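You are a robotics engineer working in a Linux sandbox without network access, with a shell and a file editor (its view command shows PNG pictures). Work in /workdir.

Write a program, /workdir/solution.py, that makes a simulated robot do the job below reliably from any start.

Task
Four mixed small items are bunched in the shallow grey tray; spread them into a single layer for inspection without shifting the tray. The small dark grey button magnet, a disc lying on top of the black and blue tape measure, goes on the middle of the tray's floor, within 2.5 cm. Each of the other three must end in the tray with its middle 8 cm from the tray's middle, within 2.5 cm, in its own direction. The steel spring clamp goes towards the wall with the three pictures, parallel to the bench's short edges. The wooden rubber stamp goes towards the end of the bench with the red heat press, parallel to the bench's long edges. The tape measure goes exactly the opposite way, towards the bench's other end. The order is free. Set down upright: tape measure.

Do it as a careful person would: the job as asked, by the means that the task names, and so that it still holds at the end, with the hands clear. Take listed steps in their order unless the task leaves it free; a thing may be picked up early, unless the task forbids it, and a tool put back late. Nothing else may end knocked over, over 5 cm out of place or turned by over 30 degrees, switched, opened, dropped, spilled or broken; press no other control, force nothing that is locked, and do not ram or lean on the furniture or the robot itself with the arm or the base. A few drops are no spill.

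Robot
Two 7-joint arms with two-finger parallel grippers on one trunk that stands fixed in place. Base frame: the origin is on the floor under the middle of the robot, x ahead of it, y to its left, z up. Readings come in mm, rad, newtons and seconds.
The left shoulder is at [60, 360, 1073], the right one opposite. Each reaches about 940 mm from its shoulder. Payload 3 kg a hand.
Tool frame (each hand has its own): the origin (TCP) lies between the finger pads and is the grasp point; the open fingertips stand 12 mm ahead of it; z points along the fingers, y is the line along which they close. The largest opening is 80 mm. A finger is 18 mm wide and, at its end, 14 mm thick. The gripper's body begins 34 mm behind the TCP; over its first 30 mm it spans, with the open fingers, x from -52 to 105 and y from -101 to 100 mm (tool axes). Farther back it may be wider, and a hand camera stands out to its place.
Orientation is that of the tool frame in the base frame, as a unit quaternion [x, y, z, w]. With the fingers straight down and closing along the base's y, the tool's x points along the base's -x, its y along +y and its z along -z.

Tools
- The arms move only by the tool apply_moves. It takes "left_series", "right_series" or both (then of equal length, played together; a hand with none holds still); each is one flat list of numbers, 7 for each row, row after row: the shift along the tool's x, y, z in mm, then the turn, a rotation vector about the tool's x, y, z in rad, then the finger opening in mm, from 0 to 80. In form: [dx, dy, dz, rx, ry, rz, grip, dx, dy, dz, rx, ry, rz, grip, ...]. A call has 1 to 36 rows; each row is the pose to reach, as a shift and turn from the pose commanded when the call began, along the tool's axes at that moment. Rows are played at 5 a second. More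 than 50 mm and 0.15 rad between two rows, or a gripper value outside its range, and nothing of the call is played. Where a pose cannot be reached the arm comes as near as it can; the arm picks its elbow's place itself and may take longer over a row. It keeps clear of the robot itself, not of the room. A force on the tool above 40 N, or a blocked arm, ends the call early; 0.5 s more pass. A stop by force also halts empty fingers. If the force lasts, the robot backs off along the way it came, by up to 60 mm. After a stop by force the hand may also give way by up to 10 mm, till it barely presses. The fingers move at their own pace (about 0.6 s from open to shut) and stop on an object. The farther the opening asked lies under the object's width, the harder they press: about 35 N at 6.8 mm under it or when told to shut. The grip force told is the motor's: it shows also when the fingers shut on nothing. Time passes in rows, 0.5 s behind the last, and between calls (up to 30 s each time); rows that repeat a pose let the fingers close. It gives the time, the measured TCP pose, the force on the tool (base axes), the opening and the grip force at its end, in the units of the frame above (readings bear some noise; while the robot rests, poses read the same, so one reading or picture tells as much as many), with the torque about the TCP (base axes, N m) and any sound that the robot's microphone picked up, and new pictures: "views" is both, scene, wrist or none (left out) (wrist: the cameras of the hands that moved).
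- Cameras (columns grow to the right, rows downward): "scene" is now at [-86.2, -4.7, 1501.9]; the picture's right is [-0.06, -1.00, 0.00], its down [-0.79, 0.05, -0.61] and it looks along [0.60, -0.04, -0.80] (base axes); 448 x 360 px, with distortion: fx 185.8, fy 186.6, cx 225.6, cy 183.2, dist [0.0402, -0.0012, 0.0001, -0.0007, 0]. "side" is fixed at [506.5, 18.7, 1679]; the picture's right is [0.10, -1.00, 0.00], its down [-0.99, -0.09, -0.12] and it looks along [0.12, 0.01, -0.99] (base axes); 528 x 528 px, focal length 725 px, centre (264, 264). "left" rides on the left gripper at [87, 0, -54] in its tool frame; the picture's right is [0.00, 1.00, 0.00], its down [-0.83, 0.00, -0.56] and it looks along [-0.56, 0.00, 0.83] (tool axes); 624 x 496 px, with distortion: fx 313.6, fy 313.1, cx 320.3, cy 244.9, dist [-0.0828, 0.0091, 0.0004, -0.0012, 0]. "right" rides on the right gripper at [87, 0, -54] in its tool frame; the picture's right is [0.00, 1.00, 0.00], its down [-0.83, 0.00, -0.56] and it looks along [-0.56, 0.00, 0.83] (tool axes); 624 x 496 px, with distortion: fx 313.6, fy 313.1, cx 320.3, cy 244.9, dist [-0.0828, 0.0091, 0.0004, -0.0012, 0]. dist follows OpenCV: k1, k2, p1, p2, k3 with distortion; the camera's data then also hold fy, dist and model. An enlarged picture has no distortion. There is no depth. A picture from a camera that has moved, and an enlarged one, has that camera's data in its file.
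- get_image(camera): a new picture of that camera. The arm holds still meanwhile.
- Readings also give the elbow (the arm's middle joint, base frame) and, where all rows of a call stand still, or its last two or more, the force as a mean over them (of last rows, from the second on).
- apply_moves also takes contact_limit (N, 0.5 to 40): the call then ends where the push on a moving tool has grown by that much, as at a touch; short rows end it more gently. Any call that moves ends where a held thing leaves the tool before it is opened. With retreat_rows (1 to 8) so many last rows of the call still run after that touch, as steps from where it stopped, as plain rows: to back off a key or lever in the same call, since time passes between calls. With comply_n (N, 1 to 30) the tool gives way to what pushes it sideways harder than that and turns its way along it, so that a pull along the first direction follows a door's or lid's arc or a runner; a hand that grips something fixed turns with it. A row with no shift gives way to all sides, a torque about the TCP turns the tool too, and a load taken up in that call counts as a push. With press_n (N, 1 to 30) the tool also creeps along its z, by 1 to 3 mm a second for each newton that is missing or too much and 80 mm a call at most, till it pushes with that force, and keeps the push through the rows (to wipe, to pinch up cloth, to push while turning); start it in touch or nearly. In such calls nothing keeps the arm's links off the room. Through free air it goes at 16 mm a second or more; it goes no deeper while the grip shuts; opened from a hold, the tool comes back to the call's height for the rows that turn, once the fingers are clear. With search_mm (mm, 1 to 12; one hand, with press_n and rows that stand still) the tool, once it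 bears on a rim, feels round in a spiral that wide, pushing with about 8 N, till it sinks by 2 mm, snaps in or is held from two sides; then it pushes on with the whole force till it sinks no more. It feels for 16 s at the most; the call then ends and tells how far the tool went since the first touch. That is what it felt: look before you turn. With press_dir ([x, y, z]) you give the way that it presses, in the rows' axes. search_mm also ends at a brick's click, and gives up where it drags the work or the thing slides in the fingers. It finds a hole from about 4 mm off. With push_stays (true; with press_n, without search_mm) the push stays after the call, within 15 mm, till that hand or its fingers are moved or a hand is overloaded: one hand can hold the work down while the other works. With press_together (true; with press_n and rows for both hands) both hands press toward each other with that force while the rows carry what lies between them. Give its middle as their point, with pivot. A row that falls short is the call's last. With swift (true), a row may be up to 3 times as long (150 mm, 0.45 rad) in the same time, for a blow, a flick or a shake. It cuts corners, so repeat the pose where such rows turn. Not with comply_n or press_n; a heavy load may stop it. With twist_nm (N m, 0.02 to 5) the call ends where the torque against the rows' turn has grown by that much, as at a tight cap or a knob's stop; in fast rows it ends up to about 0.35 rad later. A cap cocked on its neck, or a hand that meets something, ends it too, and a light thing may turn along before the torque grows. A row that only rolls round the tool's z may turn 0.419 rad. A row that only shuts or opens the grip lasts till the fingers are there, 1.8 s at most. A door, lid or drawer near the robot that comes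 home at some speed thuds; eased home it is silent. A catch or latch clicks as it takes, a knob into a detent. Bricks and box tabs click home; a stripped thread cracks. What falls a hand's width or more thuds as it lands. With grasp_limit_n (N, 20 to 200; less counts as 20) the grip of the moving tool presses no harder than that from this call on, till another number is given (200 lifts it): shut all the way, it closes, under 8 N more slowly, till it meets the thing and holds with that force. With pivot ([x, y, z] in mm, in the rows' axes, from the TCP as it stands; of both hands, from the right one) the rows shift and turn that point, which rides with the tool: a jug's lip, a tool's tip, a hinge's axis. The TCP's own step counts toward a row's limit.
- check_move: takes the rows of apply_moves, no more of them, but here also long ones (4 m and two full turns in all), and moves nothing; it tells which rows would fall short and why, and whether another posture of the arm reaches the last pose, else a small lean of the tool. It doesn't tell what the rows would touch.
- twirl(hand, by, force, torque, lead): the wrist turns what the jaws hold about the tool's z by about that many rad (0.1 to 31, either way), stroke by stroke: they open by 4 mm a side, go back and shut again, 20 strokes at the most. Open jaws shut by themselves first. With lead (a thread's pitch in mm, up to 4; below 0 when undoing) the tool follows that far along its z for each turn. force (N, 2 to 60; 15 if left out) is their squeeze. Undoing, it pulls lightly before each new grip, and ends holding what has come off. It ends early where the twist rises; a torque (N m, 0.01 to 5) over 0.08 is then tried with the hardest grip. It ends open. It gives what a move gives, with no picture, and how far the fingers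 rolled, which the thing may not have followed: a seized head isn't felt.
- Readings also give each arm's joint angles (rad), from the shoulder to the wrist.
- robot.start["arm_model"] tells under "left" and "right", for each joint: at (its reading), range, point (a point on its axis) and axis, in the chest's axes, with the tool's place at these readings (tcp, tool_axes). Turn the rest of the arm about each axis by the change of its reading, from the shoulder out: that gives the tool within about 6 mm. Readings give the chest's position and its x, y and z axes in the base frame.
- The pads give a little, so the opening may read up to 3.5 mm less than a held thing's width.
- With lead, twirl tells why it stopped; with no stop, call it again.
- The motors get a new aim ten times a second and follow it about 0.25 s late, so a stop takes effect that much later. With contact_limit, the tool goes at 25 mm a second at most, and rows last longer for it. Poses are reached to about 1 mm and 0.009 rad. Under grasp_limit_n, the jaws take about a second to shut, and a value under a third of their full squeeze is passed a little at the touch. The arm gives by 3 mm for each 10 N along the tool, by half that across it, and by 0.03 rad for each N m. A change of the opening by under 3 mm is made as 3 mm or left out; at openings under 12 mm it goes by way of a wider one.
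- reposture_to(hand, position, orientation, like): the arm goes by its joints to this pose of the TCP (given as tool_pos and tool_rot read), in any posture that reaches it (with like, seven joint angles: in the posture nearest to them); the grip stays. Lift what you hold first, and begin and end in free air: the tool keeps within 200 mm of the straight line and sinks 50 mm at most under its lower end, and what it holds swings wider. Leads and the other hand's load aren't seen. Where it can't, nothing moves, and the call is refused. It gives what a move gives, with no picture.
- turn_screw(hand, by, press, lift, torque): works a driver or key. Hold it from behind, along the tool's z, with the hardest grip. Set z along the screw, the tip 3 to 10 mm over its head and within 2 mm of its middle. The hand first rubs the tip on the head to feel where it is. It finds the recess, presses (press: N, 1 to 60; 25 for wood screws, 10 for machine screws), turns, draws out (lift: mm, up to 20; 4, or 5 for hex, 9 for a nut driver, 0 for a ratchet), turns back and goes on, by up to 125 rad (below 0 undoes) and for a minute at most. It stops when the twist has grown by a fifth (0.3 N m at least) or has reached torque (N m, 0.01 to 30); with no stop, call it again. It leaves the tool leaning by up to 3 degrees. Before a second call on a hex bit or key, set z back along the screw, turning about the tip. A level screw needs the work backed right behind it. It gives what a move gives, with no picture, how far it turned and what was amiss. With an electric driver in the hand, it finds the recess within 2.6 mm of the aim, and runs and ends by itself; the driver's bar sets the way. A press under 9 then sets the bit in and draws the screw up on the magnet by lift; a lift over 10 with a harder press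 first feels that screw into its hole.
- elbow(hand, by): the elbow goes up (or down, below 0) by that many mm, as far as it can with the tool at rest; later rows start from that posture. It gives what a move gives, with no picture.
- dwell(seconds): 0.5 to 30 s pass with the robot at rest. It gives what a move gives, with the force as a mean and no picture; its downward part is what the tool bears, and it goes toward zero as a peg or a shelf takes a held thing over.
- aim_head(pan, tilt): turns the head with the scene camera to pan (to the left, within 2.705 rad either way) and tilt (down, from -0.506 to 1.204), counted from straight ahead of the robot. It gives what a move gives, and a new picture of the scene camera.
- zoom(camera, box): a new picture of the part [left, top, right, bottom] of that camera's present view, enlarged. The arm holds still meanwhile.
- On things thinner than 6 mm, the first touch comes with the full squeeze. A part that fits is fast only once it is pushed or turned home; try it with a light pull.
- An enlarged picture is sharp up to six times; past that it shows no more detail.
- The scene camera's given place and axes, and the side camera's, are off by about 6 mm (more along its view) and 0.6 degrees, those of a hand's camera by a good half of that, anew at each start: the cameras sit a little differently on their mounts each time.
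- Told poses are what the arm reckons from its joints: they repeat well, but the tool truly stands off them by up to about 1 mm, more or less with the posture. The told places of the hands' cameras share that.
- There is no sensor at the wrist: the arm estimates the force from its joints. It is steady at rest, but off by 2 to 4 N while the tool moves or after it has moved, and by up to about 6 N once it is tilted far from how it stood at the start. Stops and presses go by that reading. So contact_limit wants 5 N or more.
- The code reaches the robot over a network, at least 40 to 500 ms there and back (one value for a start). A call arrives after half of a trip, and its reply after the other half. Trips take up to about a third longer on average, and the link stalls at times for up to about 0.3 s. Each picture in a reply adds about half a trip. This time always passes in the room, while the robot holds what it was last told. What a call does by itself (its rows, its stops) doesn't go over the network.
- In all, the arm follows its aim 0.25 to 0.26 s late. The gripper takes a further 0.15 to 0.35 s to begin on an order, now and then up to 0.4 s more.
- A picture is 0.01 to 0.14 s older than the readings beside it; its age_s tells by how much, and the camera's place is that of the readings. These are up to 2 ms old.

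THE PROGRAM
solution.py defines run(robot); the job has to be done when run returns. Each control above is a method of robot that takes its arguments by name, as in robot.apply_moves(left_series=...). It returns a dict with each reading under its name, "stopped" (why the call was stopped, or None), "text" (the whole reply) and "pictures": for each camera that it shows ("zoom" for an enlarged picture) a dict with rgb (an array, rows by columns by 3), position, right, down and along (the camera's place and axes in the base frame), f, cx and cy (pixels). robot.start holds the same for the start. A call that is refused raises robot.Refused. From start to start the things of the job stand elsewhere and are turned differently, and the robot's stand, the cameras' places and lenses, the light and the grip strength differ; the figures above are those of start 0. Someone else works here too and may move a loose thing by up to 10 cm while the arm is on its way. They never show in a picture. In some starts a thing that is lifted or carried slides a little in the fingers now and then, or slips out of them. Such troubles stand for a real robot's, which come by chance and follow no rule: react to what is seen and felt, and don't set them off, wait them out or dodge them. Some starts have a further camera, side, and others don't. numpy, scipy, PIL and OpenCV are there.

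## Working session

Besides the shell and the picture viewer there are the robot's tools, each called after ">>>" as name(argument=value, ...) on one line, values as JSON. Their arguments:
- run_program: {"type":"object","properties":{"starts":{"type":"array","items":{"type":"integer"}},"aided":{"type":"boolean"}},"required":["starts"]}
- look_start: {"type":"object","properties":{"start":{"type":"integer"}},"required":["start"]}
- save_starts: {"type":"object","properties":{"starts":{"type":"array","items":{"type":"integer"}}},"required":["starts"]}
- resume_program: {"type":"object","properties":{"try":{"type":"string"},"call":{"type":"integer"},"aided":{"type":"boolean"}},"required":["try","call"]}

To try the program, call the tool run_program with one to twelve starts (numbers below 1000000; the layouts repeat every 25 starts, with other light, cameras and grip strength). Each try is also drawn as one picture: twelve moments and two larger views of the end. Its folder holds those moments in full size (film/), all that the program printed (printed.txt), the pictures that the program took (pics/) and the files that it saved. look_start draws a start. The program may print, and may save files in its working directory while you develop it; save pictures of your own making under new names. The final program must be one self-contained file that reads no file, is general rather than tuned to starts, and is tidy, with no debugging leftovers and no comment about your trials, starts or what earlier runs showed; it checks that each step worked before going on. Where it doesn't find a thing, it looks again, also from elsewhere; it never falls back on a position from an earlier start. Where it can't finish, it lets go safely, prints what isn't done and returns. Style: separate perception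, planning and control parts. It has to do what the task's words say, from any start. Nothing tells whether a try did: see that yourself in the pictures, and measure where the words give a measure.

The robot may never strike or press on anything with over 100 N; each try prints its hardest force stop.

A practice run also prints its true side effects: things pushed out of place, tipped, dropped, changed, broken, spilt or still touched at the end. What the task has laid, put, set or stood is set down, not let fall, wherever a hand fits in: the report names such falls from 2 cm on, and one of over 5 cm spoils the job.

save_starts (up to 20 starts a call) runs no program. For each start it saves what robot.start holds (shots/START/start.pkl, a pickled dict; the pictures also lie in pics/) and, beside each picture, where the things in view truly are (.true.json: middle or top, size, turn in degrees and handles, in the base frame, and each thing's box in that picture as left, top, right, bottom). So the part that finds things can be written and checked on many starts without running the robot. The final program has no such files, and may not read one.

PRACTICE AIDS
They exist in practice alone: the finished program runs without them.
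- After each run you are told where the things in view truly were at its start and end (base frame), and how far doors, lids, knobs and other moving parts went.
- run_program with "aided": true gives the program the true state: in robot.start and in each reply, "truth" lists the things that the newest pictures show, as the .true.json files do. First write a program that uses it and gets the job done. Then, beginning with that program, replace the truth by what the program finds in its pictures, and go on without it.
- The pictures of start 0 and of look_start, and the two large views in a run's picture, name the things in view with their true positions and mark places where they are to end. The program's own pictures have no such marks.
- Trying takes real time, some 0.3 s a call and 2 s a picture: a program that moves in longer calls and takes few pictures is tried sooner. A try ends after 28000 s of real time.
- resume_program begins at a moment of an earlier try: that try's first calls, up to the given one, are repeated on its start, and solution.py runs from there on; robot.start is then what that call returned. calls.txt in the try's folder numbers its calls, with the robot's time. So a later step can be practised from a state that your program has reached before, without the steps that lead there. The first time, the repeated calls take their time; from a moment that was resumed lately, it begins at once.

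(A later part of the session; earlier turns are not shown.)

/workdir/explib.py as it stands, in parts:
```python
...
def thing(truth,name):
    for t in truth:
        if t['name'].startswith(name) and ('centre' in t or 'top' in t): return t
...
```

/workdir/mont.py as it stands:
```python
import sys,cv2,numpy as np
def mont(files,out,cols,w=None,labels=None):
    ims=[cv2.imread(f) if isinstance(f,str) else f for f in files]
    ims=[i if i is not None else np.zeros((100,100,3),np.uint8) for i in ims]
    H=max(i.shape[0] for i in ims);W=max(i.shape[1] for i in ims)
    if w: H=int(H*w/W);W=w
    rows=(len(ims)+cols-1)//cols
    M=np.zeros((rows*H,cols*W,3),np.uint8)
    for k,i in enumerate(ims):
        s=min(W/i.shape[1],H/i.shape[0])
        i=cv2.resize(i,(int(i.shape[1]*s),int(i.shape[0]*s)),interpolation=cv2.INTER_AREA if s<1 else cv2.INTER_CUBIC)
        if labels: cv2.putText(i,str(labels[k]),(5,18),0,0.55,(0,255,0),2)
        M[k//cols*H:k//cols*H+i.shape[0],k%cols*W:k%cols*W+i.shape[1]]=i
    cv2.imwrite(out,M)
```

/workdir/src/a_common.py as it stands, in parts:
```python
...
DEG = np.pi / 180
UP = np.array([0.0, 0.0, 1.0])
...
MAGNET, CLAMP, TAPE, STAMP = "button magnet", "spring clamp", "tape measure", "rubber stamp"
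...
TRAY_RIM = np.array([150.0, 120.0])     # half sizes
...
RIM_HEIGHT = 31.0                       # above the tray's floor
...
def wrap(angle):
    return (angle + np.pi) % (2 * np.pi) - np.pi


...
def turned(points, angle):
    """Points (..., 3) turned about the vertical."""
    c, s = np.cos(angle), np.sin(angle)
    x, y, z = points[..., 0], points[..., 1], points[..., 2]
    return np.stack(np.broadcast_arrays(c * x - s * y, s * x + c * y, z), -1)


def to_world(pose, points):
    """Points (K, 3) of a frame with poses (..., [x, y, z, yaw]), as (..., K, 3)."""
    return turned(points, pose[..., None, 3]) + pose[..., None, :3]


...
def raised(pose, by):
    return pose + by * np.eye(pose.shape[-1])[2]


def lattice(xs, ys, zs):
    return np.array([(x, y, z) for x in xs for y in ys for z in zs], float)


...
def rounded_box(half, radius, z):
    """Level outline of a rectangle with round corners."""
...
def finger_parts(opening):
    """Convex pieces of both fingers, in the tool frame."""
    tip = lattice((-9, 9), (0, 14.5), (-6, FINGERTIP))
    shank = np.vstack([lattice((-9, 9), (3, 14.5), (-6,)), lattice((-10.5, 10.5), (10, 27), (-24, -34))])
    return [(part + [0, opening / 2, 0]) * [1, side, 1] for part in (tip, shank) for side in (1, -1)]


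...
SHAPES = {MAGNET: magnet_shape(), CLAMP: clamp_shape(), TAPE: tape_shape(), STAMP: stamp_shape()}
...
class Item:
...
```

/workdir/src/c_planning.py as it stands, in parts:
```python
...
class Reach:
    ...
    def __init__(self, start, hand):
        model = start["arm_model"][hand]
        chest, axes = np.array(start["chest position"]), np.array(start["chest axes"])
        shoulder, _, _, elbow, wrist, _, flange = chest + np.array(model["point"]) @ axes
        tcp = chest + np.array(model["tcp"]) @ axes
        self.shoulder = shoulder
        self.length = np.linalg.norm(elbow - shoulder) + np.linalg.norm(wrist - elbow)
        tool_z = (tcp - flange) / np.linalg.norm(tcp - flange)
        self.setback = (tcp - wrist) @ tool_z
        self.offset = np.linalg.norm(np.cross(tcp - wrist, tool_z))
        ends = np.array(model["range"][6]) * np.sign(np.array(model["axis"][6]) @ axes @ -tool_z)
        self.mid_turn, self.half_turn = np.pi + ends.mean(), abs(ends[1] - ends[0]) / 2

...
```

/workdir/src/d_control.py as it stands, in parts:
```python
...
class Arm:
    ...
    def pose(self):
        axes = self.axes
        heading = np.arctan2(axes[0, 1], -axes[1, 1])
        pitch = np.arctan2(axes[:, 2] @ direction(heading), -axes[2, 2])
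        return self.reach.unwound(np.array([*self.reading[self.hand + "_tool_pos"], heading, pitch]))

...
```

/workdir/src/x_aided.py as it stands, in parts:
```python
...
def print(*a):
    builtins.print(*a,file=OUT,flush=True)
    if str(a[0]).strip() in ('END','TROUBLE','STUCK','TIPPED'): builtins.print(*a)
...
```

View /workdir/v/p0.png

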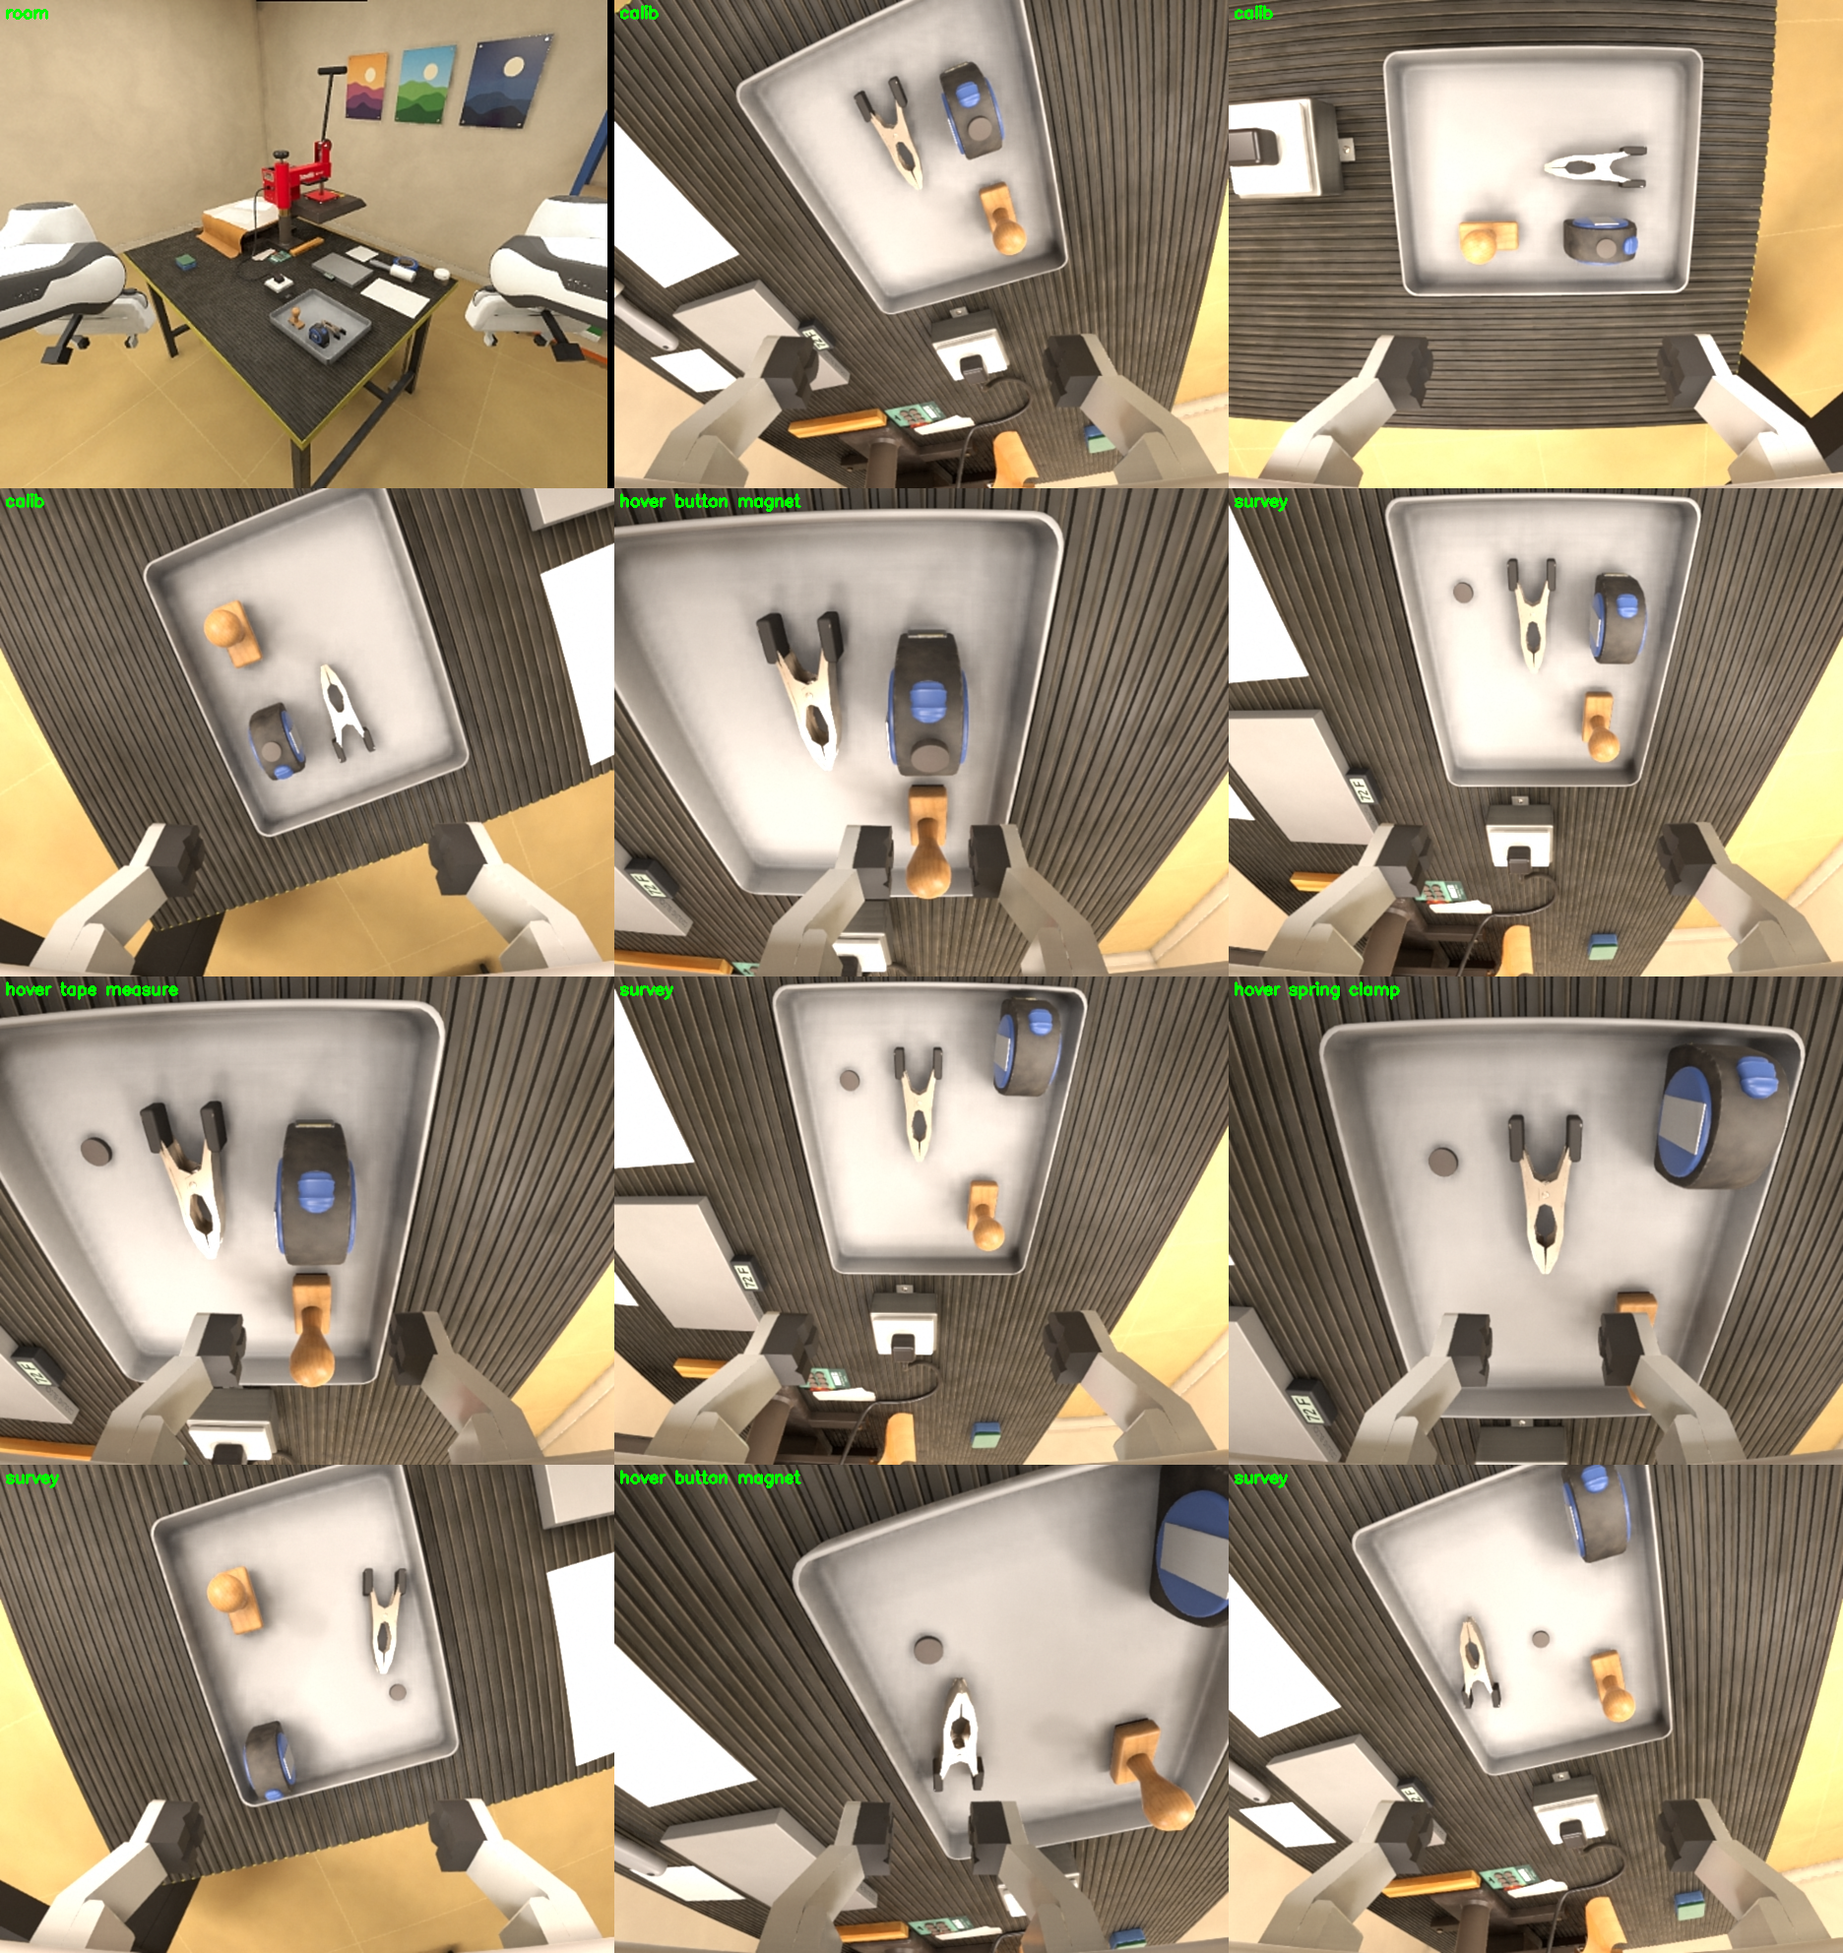

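```bash
cd /workdir && cat > t0.py <<'E'
import pickle,cv2,numpy as np,glob
from mont import mont
fs=sorted(glob.glob('runs/00[67]_*/log.pkl'))
A=[];B=[];N=[]
for f in fs:
    L=pickle.load(open(f,'rb')); N.append(f.split('/')[1][9:])
    A.append(L[0]['pic']['rgb'][...,::-1]); B.append(L[2]['pic']['rgb'][...,::-1])
mont(A,'v/p0.png',4,w=448,labels=N); mont(B,'v/p1.png',4,w=470,labels=N)
E
python3 t0.py
```

```text
(no output)
```

View /workdir/v/p0.png

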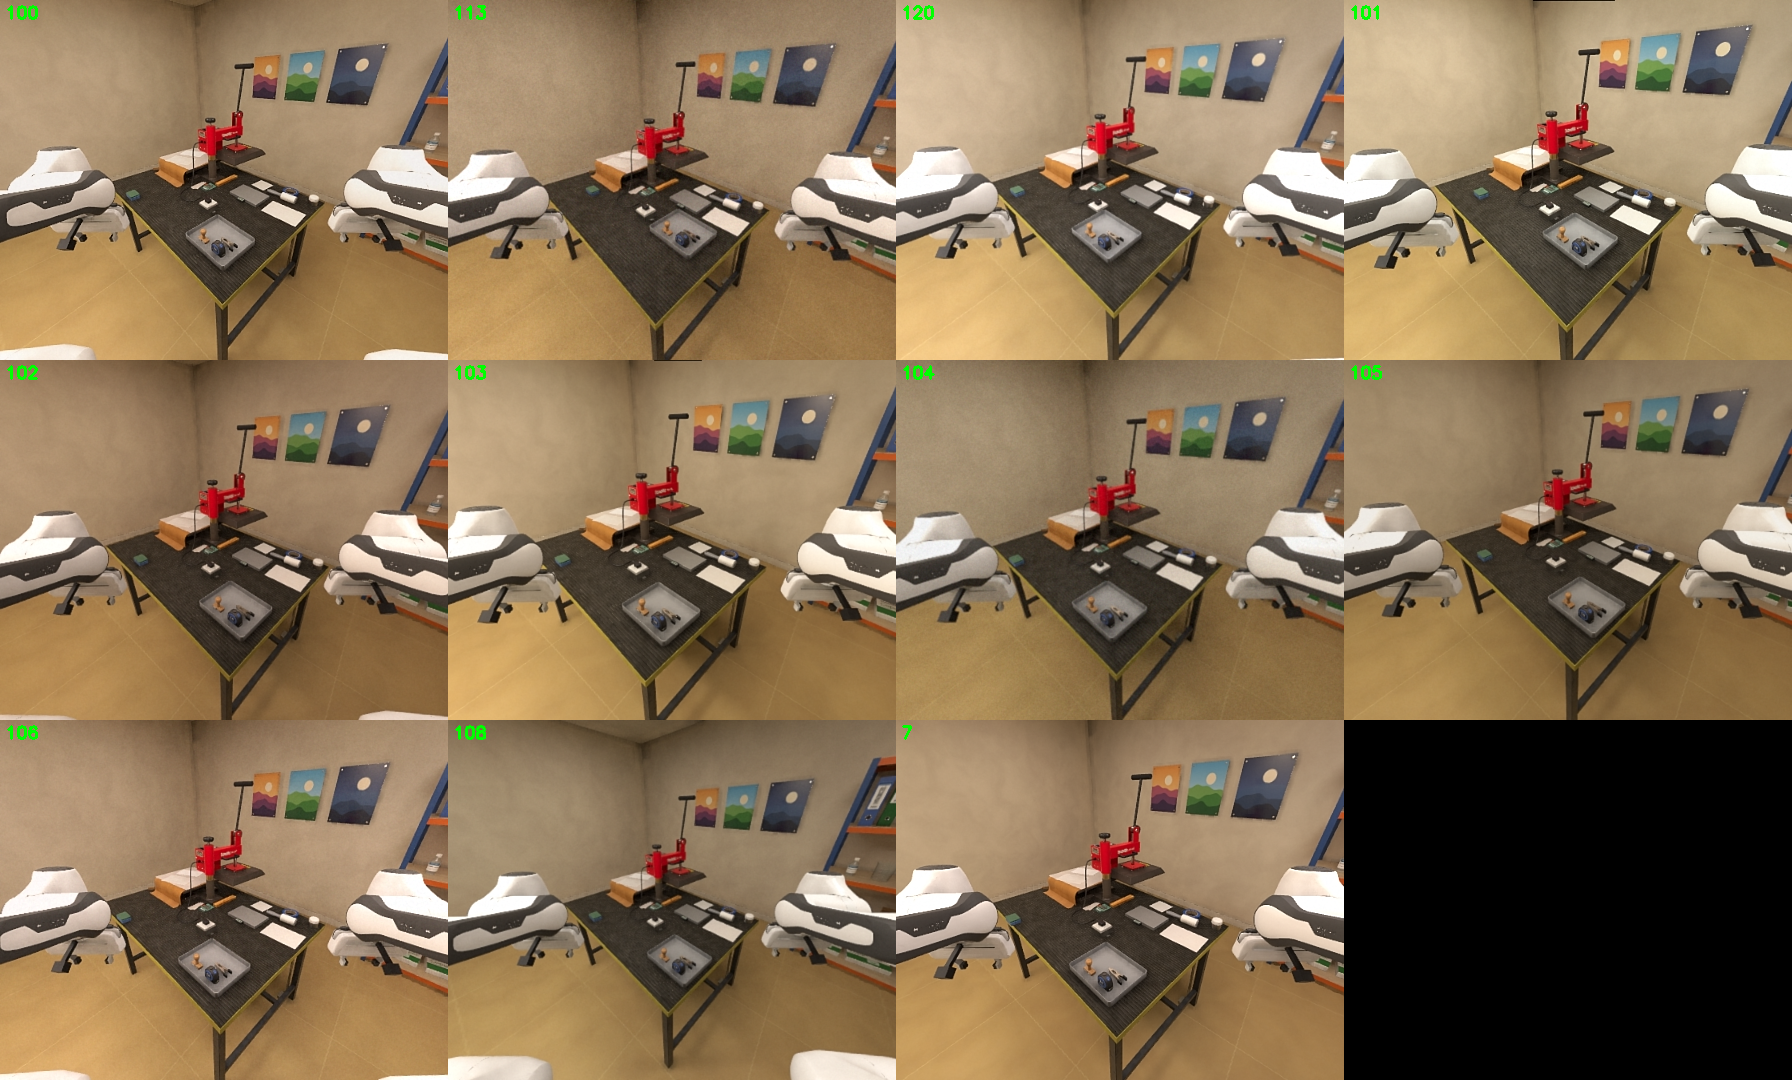

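View /workdir/v/p1.png

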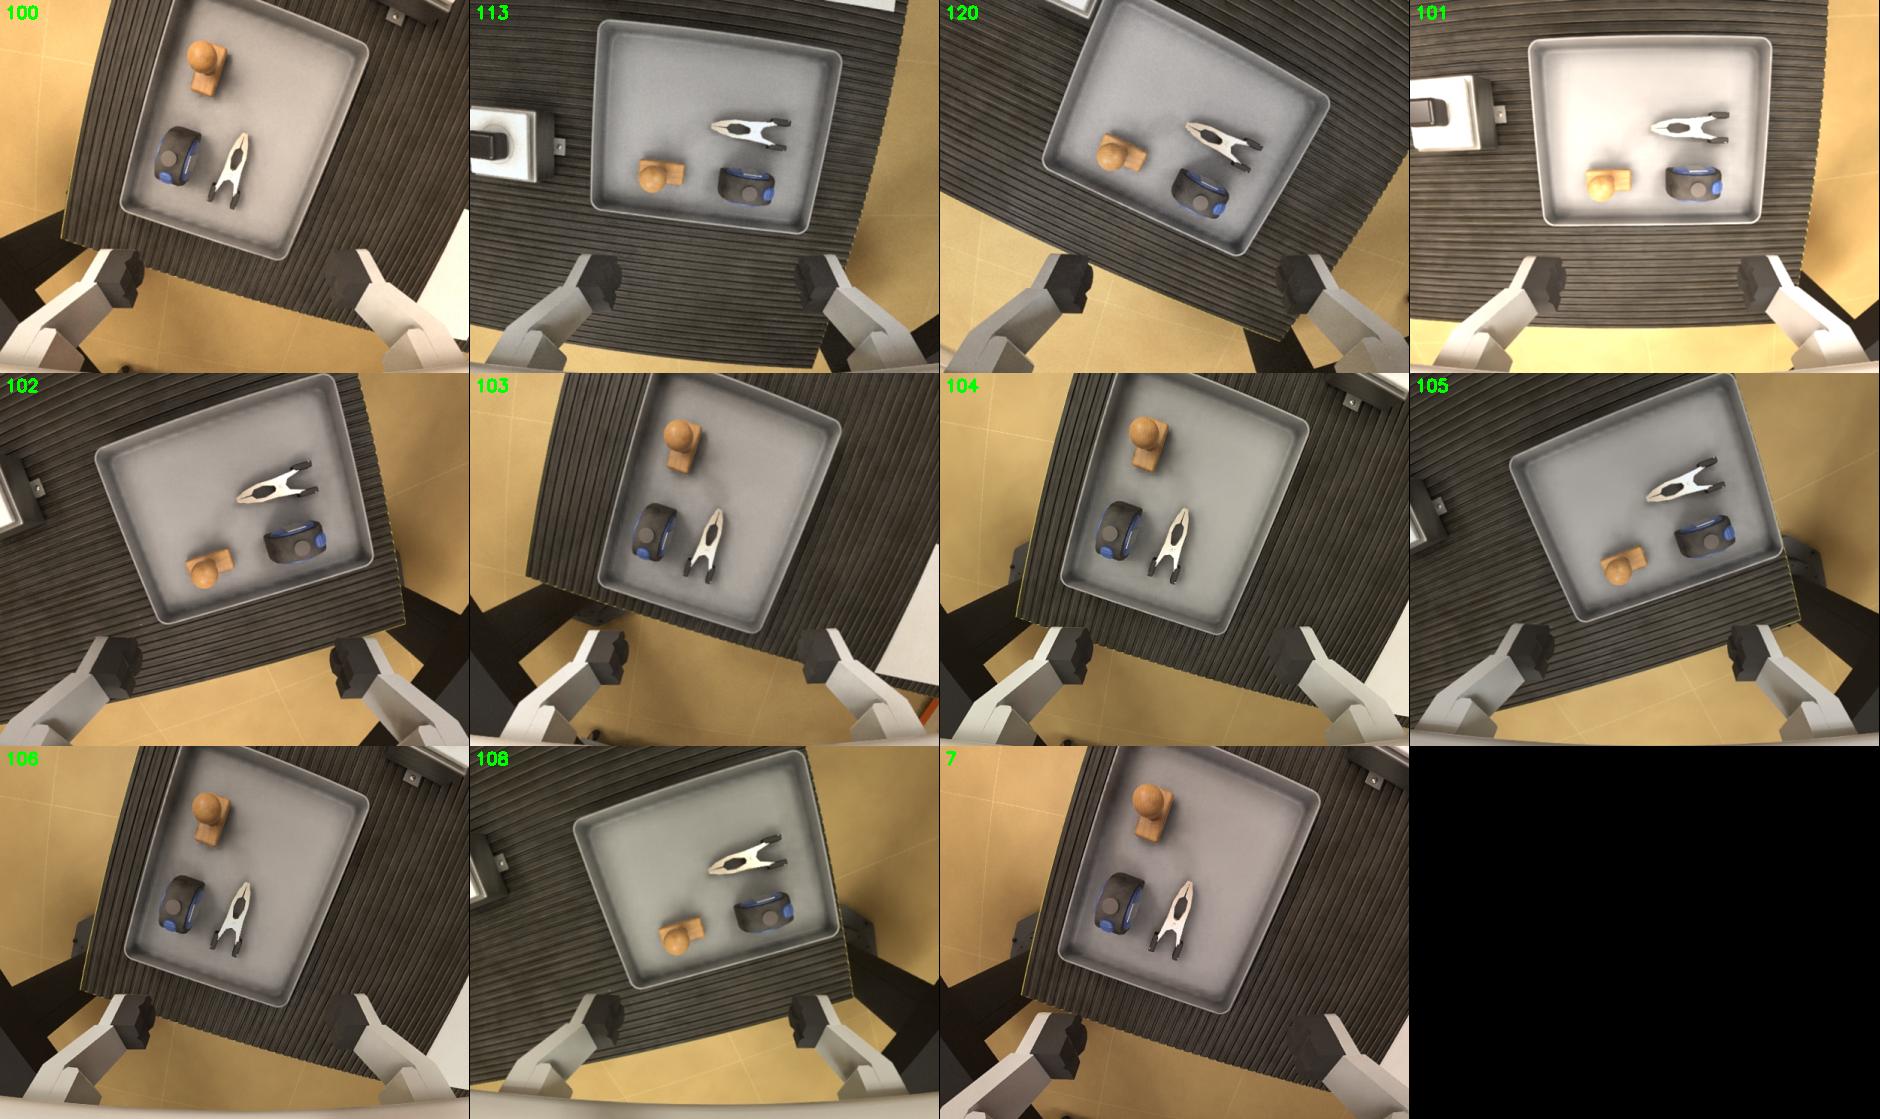

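```bash
cd /workdir && cat > src/b1.py <<'E'


# =============================================================================
# Perception
# =============================================================================

USUAL_BENCH_HEIGHT = 750.0      # a first guess; the fit and a touch replace it
MOUNT_SPREAD = np.array([4.0, 4.0, 4.0, 0.4 * DEG, 0.4 * DEG, 0.4 * DEG])
RIM = rounded_box(TRAY_RIM, 15, RIM_HEIGHT)


def ramp(value, low, high):
    return np.clip((value - low) / (high - low), 0, 1)


class View:
    """One picture with its camera, corrected by how that sits off its mount."""

    def __init__(self, picture, mount=np.zeros(6)):
        self.picture, self.mount = picture, mount
        self.rgb = cv2.GaussianBlur(picture["rgb"].astype(np.float32), (0, 0), 0.6) + 4
        self.hidden = np.zeros(self.rgb.shape[:2], np.uint8)
        self.balance(np.ones(3))

    def balance(self, grey):
        """Counts brightness and warmth of colour from this grey."""
        red, green, blue = np.moveaxis(np.log(self.rgb / np.float32(grey)), -1, 0)
        self.brightness, self.warmth = (red + green + blue) / 3, red - blue

    def camera(self, mount=None):
        mount = self.mount if mount is None else mount
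        axes = np.column_stack([self.picture[key] for key in ("right", "down", "along")])
        return self.picture["position"] + axes @ mount[:3], axes @ Rotation.from_rotvec(mount[3:]).as_matrix()

    def project(self, points, mount=None):
        """Columns and rows of points (..., 3)."""
        position, axes = self.camera(mount)
        local = (points - position) @ axes
        x, y = np.moveaxis(local[..., :2] / np.maximum(local[..., 2:], 1.0), -1, 0)
        k1, k2, p1, p2, k3 = self.picture.get("dist", np.zeros(5))
        r2 = np.minimum(x * x + y * y, 3.0)
        scale = 1 + r2 * (k1 + r2 * (k2 + r2 * k3))
        x, y = x * scale + 2 * p1 * x * y + p2 * (r2 + 2 * x * x), y * scale + 2 * p2 * x * y + p1 * (r2 + 2 * y * y)
        return np.stack([x, y], -1) * self.focal + self.centre

    @property
    def focal(self):
        return np.array([self.picture["f"], self.picture.get("fy", self.picture["f"])])

    @property
    def centre(self):
        return np.array([self.picture["cx"], self.picture["cy"]]) - 0.5

    def rays(self, pixels):
        """Rough directions of pixels, leaving the distortion aside."""
        local = np.insert((pixels - self.centre) / self.focal, 2, 1.0, axis=-1)
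        return local / np.linalg.norm(local, axis=-1, keepdims=True) @ self.camera()[1].T

    def silhouette(self, solids, margin=0):
        """The pixels that convex solids cover."""
        mask = np.zeros_like(self.hidden)
        for vertices in solids:
            corners = np.clip(self.project(vertices), -4000, 4000)
            cv2.fillConvexPoly(mask, cv2.convexHull(np.rint(corners * 8).astype(np.int32)), 1, shift=3)
        return cv2.dilate(mask, cv2.getStructuringElement(cv2.MORPH_ELLIPSE, (2 * margin + 1,) * 2))

    def hide_fingers(self, position, axes, opening):
        self.hidden = self.silhouette([position + part @ axes.T for part in finger_parts(opening)], 14)

    def shows(self, pixels, covered=0):
        return sample(self.hidden | covered, pixels, 1, order=0) == 0


def sample(image, pixels, beyond=0.0, order=1):
    return ndimage.map_coordinates(image, [pixels[..., 1], pixels[..., 0]], order=order, cval=beyond)


def sweep(view, frame, half, cell, yaws, probes):
    """Scores level poses about a frame by probes: (evidence image, points of the thing, weight).

    Gives the poses (yaws, columns, rows, 4) and their scores.
    """
    count = np.ceil(np.array(half) / cell).astype(int)
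    pad = int(max(np.linalg.norm(points[:, :2], axis=1).max() for _, points, _ in probes) / cell) + 2
    x, y = np.meshgrid(*(cell * np.arange(-n - pad, n + pad + 1) for n in count), indexing="ij")
    plane = turned(np.stack([x, y, 0 * x], -1), frame[3]) + frame[:3]
    columns, rows = 2 * count + 1
    scores = np.zeros((len(yaws), columns, rows), np.float32)
    for evidence, points, weight in probes:
        for height in np.unique(points[:, 2]):
            layer = sample(evidence, view.project(plane + height * UP)) * np.float32(weight / len(points))
            for score, yaw in zip(scores, yaws):
                for i, j in np.rint(turned(points[points[:, 2] == height], yaw)[:, :2] / cell).astype(int) + pad:
                    score += layer[i:i + columns, j:j + rows]
    poses = np.zeros(scores.shape + (4,), np.float32)
    poses[..., :3], poses[..., 3] = plane[pad:-pad, pad:-pad], frame[3] + np.reshape(yaws, (-1, 1, 1))
    return poses, scores


def best_of(poses, scores):
    index = np.unravel_index(np.argmax(scores), scores.shape)
    return poses[index].astype(float), float(scores[index])


@dataclass
class Outline:
    """Where a view should show edges of a thing."""
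    view: View
    points: np.ndarray      # in the thing's frame
    normals: np.ndarray     # in the picture, outward
    colours: np.ndarray

    def edges(self, pixels, reach):
        """How far out along each normal the fitting edge lies, and how clear it is (0 to 1)."""
        steps = np.arange(-reach - 1, reach + 1.1, 0.25)
        line = pixels[:, None] + steps[:, None] * self.normals[:, None]
        lighter, warmer = (values[:, :-8] - values[:, 8:] for values in (
            sample(image, line, np.nan) for image in (self.view.brightness, self.view.warmth)))
        colours, steps = self.colours[:, None], steps[4:-4]
        contrast = np.nan_to_num(np.select([colours == "wood", colours == "steel", colours == "light"],
                                           [warmer, np.abs(lighter), lighter], -lighter))
        peak = np.pad((contrast[:, 1:-1] >= contrast[:, :-2]) & (contrast[:, 1:-1] > contrast[:, 2:]), ((0, 0), (1, 1)))
        best = np.argmax(contrast * peak * np.exp(-(steps / reach) ** 2), axis=1)
        return steps[best], ramp((contrast * peak)[np.arange(len(best)), best], 0.03, 0.15)


def fit_edges(outlines, place, start, spread, reaches):
    """Refines a guess till the outlines, as place(guess, outline) projects them, lie on edges.

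    Gives the result and the share of the outlines that lies on edges.
    """
    guess, spread = np.array(start, float), np.array(spread, float)

    def shifts(values, pixels):
        return np.concatenate([((place(values, outline) - at) * outline.normals).sum(-1)
                               for outline, at in zip(outlines, pixels)])

    for reach in reaches:
        pixels = [place(guess, outline) for outline in outlines]
        offsets, clear = np.hstack([outline.edges(at, reach) for outline, at in zip(outlines, pixels)])
        slopes = np.stack([shifts(guess + step, pixels) for step in np.diag(spread / 100)], -1) * 100
        change = np.zeros(len(guess))
        for tolerance in np.array([1.0, 0.5, 0.3, 0.3]) * reach:
            weights = clear / (1 + ((offsets - slopes @ change) / tolerance) ** 2) ** 2 / 4
            change = np.linalg.solve(slopes.T * weights @ slopes + np.eye(len(guess)),
                                     slopes.T @ (weights * offsets) - (guess - start) / spread)
        guess += change * spread
    return guess, float(np.mean(clear * (np.abs(offsets - slopes @ change) < 1.5)))


def outline_of(view, parts, pose, covered=0, spacing=2.5):
    """The visible border of convex parts at a pose."""
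    pieces = []
    for colour, vertices in parts:
        pixels = view.project(to_world(pose, vertices))
        hull = cv2.convexHull(np.float32(pixels), returnPoints=False).ravel()
        for a, b in zip(hull, np.roll(hull, -1)):
            along = pixels[b] - pixels[a]
            length = np.linalg.norm(along)
            count = min(int(length / spacing + 0.7), 200)
            pieces += [(vertices[a] + (vertices[b] - vertices[a]) * (k + 0.5) / count,
                        np.array([along[1], -along[0]]) / length, colour) for k in range(count)]
    points, normals, colours = (np.array(column) for column in zip(*pieces))
    own = view.silhouette([to_world(pose, vertices) for _, vertices in parts])
    pixels = view.project(to_world(pose, points))
    free = view.shows(pixels + 2.5 * normals, own | covered) & view.shows(pixels - 2.5 * normals, covered)
    return Outline(view, points[free], normals[free], colours[free])


# ----------------------------------------------------------------------------- the tray

def find_tray(view, frame, half, yaws):
    """The best match for a grey rim on the dark mat about a frame, and its score (up to 1)."""
    area = to_world(frame, lattice(*(np.linspace(-size - 150, size + 150, 40) for size in half), (0,)))
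    pixels = view.project(area)
    pixels = pixels[view.shows(pixels)]
    if len(pixels) < 100:
        return frame, 0.0
    brightness, warmth = sample(view.brightness, pixels), sample(view.warmth, pixels)
    mat = brightness <= np.percentile(brightness, 20)
    grey = (ramp(view.brightness - np.median(brightness[mat]), 0.3, 0.7)
            * ramp(view.warmth - np.median(warmth[mat]), 0.45, 0.25) * (1 - view.hidden))
    along = np.linspace(-0.9, 0.9, 9)

    def border(inset):
        x, y = TRAY_RIM - inset
        return np.vstack([lattice(along * x, (-y, y), (RIM_HEIGHT,)), lattice((-x, x), along * y, (RIM_HEIGHT,))])

    probes = [(grey, np.vstack([border(3), border(22)]), 1.0), (grey, np.vstack([border(-7), border(-14)]), -1.0)]
    return best_of(*sweep(view, frame, half, 5.0, yaws, probes))


def fit_tray(views, tray, tray_spread, mount):
    """Fits the tray's pose and the camera's mount to the rim in several views of one camera.

    Gives both and the share of the rim that lies on edges.
    """
    def place(values, outline):
        tilt = np.outer(outline.points[:, :2] @ values[4:6], UP)
        return outline.view.project(to_world(values[:4], outline.points + tilt), values[6:])

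    outlines = [outline_of(view, [("light", RIM)], tray, spacing=6) for view in views]
    values, share = fit_edges(outlines, place, [*tray, 0, 0, *mount], [*tray_spread, 0.004, 0.004, *MOUNT_SPREAD],
                              (20, 14, 9, 5, 3, 2.5))
    return values[:4], values[6:], share
E
cat > dev.py <<'E'
import pickle,glob,time,os,sys
from mont import mont
for part in ('a_common','b1','b2','b3','c_planning'):
    if os.path.exists(f'src/{part}.py'): exec(compile(open(f'src/{part}.py').read(),f'src/{part}.py','exec'))
np.set_printoptions(precision=2,suppress=True,linewidth=170)
TN={'rubber stamp':STAMP,'steel spring clamp':CLAMP,'button magnet':MAGNET,'tape measure':TAPE}
def true_tray(T): t=T['tray']; return np.array([*t['centre'],t['yaw']*DEG])
def true_items(T):
    tray=true_tray(T); out={}
    for k,n in TN.items():
        t=T[k]; p=np.array([*t['centre'],t['yaw']*DEG]); sup=None
        if n==CLAMP: p[:3]+=turned(np.array([0,11.4,0]),p[3])
        if n==MAGNET and p[2]>800: sup=TAPE; p[2]-=2.3
        else: p[2]=tray[2]
        out[n]=Item(n,SHAPES[n],p,sup)
    return out
def hview(e,mount=np.zeros(6)):
    v=View(e['pic'],mount); pose,axes,gap=e['tool']; v.hide_fingers(pose[:3],axes,gap); return v
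def logs(pat='runs/00[67]_*/log.pkl'):
    for f in sorted(glob.glob(pat)): yield f.split('/')[1], pickle.load(open(f,'rb'))
E
cat > t1.py <<'E'
from dev import *
for name,L in logs():
    T=true_tray(L[1]['truth']); v=View(L[0]['pic']); t0=time.time()
    fr=np.array([700,0,USUAL_BENCH_HEIGHT,0.]); 
    p,s=find_tray(v,fr,(350,500),np.arange(0,180,5)*DEG)
    t1=time.time()
    cal=[e for e in L if e['tag']=='calib'][:3]; vs=[hview(e) for e in cal]
    p2,s2=find_tray(vs[0],p,(60,60),np.arange(-15,16,2.5)*DEG)
    tr,m,sh=fit_tray(vs,p2,[30,30,30,.2],np.zeros(6))
    def err(p): d=p-T; d[3]=wrap(2*d[3])/2/DEG; return d
    print(name[9:],len([e for e in L if e['tag']=='calib']),cal[0]['cam'],err(p),'%.2f'%s,err(p2),'%.2f'%s2,'|',err(tr),'%.2f'%sh,m/[1,1,1,DEG,DEG,DEG],'%.1f %.1f'%(t1-t0,time.time()-t1))
E
python3 t1.py
```

```text
100 3 left [ 15. -15. -14.   0.] 0.65 [ -6.21 -15.   -14.     0.  ] 0.67 | [ 0.21 -0.28 -0.   -0.22] 0.94 [1.82 2.21 3.8  0.13 0.24 0.05] 0.1 0.1
113 3 right [-15.  11. -14.   0.] 0.74 [  9.75  -6.68 -14.     0.  ] 0.73 | [ 0.31  1.19 -0.56  0.05] 0.99 [ 1.05 -0.58 -0.83 -0.05 -0.1  -0.08] 0.1 0.1
120 6 right [  8.  15. -15.   0.] 0.60 [ 18.61   4.39 -15.     0.  ] 0.66 | [-0.64  0.44  0.82 -0.3 ] 0.95 [-1.77  1.02  3.53 -0.17 -0.2   0.03] 0.1 0.1
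101 3 right [ -5. -15. -14.   0.] 0.68 [ 19.75   2.68 -14.     0.  ] 0.70 | [-1.12 -0.71 -3.38  0.12] 0.97 [-0.36 -2.18  0.02  0.34  0.14  0.05] 0.1 0.1
102 3 right [  6.  -2. -14.   0.] 0.74 [  6.   -16.14 -14.     0.  ] 0.71 | [  0.39 -13.03  -5.23  -0.08] 0.76 [ 2.72  0.04 -7.19  0.26 -0.07 -0.06] 0.1 0.1
103 3 left [ -4.  12. -14.   0.] 0.73 [ 10.14  -9.21 -14.     0.  ] 0.78 | [ 1.61  0.57 -1.51  0.33] 0.99 [-1.   -2.23 -1.1   0.06  0.03  0.01] 0.1 0.1
104 3 left [ -7.   2. -14.   0.] 0.74 [ 10.68  -1.54 -14.     0.  ] 0.78 | [-1.99  0.92  1.22 -0.12] 0.97 [-0.08  0.07 -0.91  0.02 -0.03  0.01] 0.1 0.1
105 3 right [ 19.  -9. -14.  -5.] 0.56 [  5.53  -0.72 -14.    -0.  ] 0.70 | [ 1.12 -0.94 -2.3  -0.25] 0.97 [ 3.88  0.36 -0.59  0.08 -0.15 -0.04] 0.1 0.1
106 3 left [ 14.  -4. -14.   0.] 0.77 [  6.93   3.07 -14.     0.  ] 0.76 | [ 0.29 -0.59 -0.71  0.06] 0.96 [ 0.49  1.04 -2.38 -0.05 -0.18 -0.08] 0.1 0.1
108 3 right [ 11.   3. -14.   0.] 0.66 [  3.93   3.   -14.    -2.5 ] 0.72 | [ 1.11 -0.38 -3.12 -0.1 ] 0.99 [ 1.91 -0.19 -3.5  -0.04 -0.13 -0.04] 0.1 0.1
7 3 left [  5.  -5. -14.   0.] 0.71 [ -2.07 -12.07 -14.    -2.5 ] 0.62 | [ -0.72 -12.68  -2.46  -0.4 ] 0.72 [-2.25  2.28 -1.92  0.06 -0.22 -0.05] 0.1 0.1
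```

```bash
cd /workdir && python3 - <<'E'
s=open('src/b1.py').read()
s=s.replace('''    probes = [(grey, np.vstack([border(3), border(22)]), 1.0), (grey, np.vstack([border(-7), border(-14)]), -1.0)]
    return best_of(*sweep(view, frame, half, 5.0, yaws, probes))
''','''    probes = [(grey, np.vstack([border(inset) for inset in (2, 6, 12, 30)]), 1.0),
              (grey, np.vstack([border(-inset) for inset in (3, 7, 13)]), -1.0)]
    return max((best_of(*sweep(view, raised(frame, height), half, cell, yaws, probes)) for height in heights),
               key=lambda found: found[1])
''').replace("def find_tray(view, frame, half, yaws):","def find_tray(view, frame, half, cell, yaws, heights):")
open('src/b1.py','w').write(s)
s=open('t1.py').read()
s=s.replace("(350,500),np.arange(0,180,5)*DEG","(350,500),6,np.arange(0,180,4)*DEG,np.arange(-100,151,50)").replace("(60,60),np.arange(-15,16,2.5)*DEG","(90,90),3,np.arange(-10,11,2)*DEG,np.arange(-70,71,10)")
open('t1.py','w').write(s)
E
python3 t1.py
```

```text
100 3 left [-35. -15.  36.  -1.] 0.71 [-7.17 -0.63  6.   -1.  ] 0.80 | [ 0.22 -0.26 -0.01 -0.24] 0.99 [1.87 2.36 3.85 0.15 0.23 0.05] 0.5 0.3
113 3 right [-15.   8. -14.   3.] 0.62 [ 4.4   2.64 -4.   -1.  ] 0.71 | [ 0.26  1.18 -0.2   0.05] 1.00 [ 1.03 -0.32 -1.15 -0.02 -0.1  -0.07] 0.5 0.3
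120 6 right [-47.   8.  35.   3.] 0.65 [ 4.51 -2.05 -5.   -3.  ] 0.64 | [-0.63  0.42  0.93 -0.3 ] 0.98 [-1.62  1.11  3.45 -0.16 -0.22  0.03] 0.6 0.3
101 3 right [-61.  -7.  36.   3.] 0.64 [ 4.34  2.8  -4.    1.  ] 0.72 | [-1.16 -0.71 -3.11  0.12] 1.00 [-0.15 -1.99 -0.25  0.35  0.11  0.04] 0.5 0.3
102 3 right [-43.   6.  36.   3.] 0.68 [ 4.05 -0.03  6.   -1.  ] 0.70 | [ 0.81 -0.35  2.98 -0.05] 1.00 [ 1.58 -0.57  4.06  0.42  0.08  0.03] 0.5 0.3
103 3 left [-49.   7.  36.   3.] 0.64 [ 6.52  1.41 -4.    1.  ] 0.79 | [ 1.59  0.58 -1.41  0.32] 1.00 [-0.91 -2.21 -1.22  0.05  0.02  0.01] 0.5 0.3
104 3 left [-53.  -3.  36.   3.] 0.67 [-0.15  1.89 -4.    1.  ] 0.76 | [-2.    0.93  1.4  -0.1 ] 0.99 [-0.21  0.15 -1.03  0.04 -0.01  0.01] 0.5 0.3
105 3 right [-36.  -1.  36.  -1.] 0.69 [  4.04 -16.55 -24.    -1.  ] 0.63 | [ 1.08 -0.96 -2.15 -0.24] 0.96 [ 3.85  0.54 -0.69  0.1  -0.14 -0.04] 0.5 0.3
106 3 left [-40.  -4.  36.  -1.] 0.68 [ 0.41  1.66 -4.   -1.  ] 0.83 | [ 0.28 -0.6  -0.64  0.05] 0.98 [ 0.26  1.02 -2.39 -0.06 -0.14 -0.06] 0.5 0.3
108 3 right [-34.   3.  36.  -1.] 0.65 [  8.12 -14.71 -34.    -1.  ] 0.74 | [ -0.27 -13.76 -24.68  -0.1 ] 0.76 [ 1.93 -0.71 -1.92 -0.03  0.01  0.01] 0.5 0.3
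7 3 left [-41.  -9.  36.  -1.] 0.72 [-2.53  7.3  16.   -1.  ] 0.82 | [ 0.08  0.1   3.65 -0.42] 0.99 [-3.69  0.05 10.61  0.08 -0.   -0.  ] 0.5 0.3
```

```bash
cd /workdir && cat > t2.py <<'E'
from dev import *
ims=[]
for name,L in logs():
    if name[9:] not in ('108','7','105','101'): continue
    T=true_tray(L[1]['truth'])
    cal=[e for e in L if e['tag']=='calib'][:3]; vs=[hview(e) for e in cal]
    tr,m,sh=fit_tray(vs,T,[30,30,30,.2],np.zeros(6))
    print(name,tr-T,m/[1,1,1,DEG,DEG,DEG],sh)
    for v in vs:
        v.mount=m
        im=cv2.resize(v.picture['rgb'][...,::-1],None,fx=2,fy=2,interpolation=cv2.INTER_CUBIC)
        o=outline_of(v,[("light",RIM)],tr,spacing=6); px=v.project(to_world(tr,o.points)); off,cl=o.edges(px,3)
        for p,n,d in zip(px,o.normals,off):
            a=(p+.5)*2-.5; b=a+n*d*20
            cv2.line(im,tuple(np.int32(a)),tuple(np.int32(b)),(0,0,255),1); cv2.circle(im,tuple(np.int32(a)),1,(0,255,0),-1)
        im[cv2.resize(v.hidden,None,fx=2,fy=2)>0]//=2
        ims.append(im)
mont(ims,'v/p0.png',3,w=660)
E
python3 t2.py
```

```text
007_start101 [-1.1  -0.69 -3.43  0.  ] [-0.24 -2.12  0.06  0.35  0.12  0.04] 1.0
007_start105 [ 1.09 -0.94 -2.3  -0.  ] [ 3.92  0.51 -0.52  0.1  -0.16 -0.05] 0.9749373985989259
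007_start108 [ 1.11 -0.37 -2.87 -0.  ] [ 1.98  0.01 -3.66 -0.02 -0.13 -0.05] 1.0
007_start7 [ 0.07  0.11  3.62 -0.01] [-3.62 -0.17 10.63  0.04 -0.01 -0.  ] 0.9633911368015414
```

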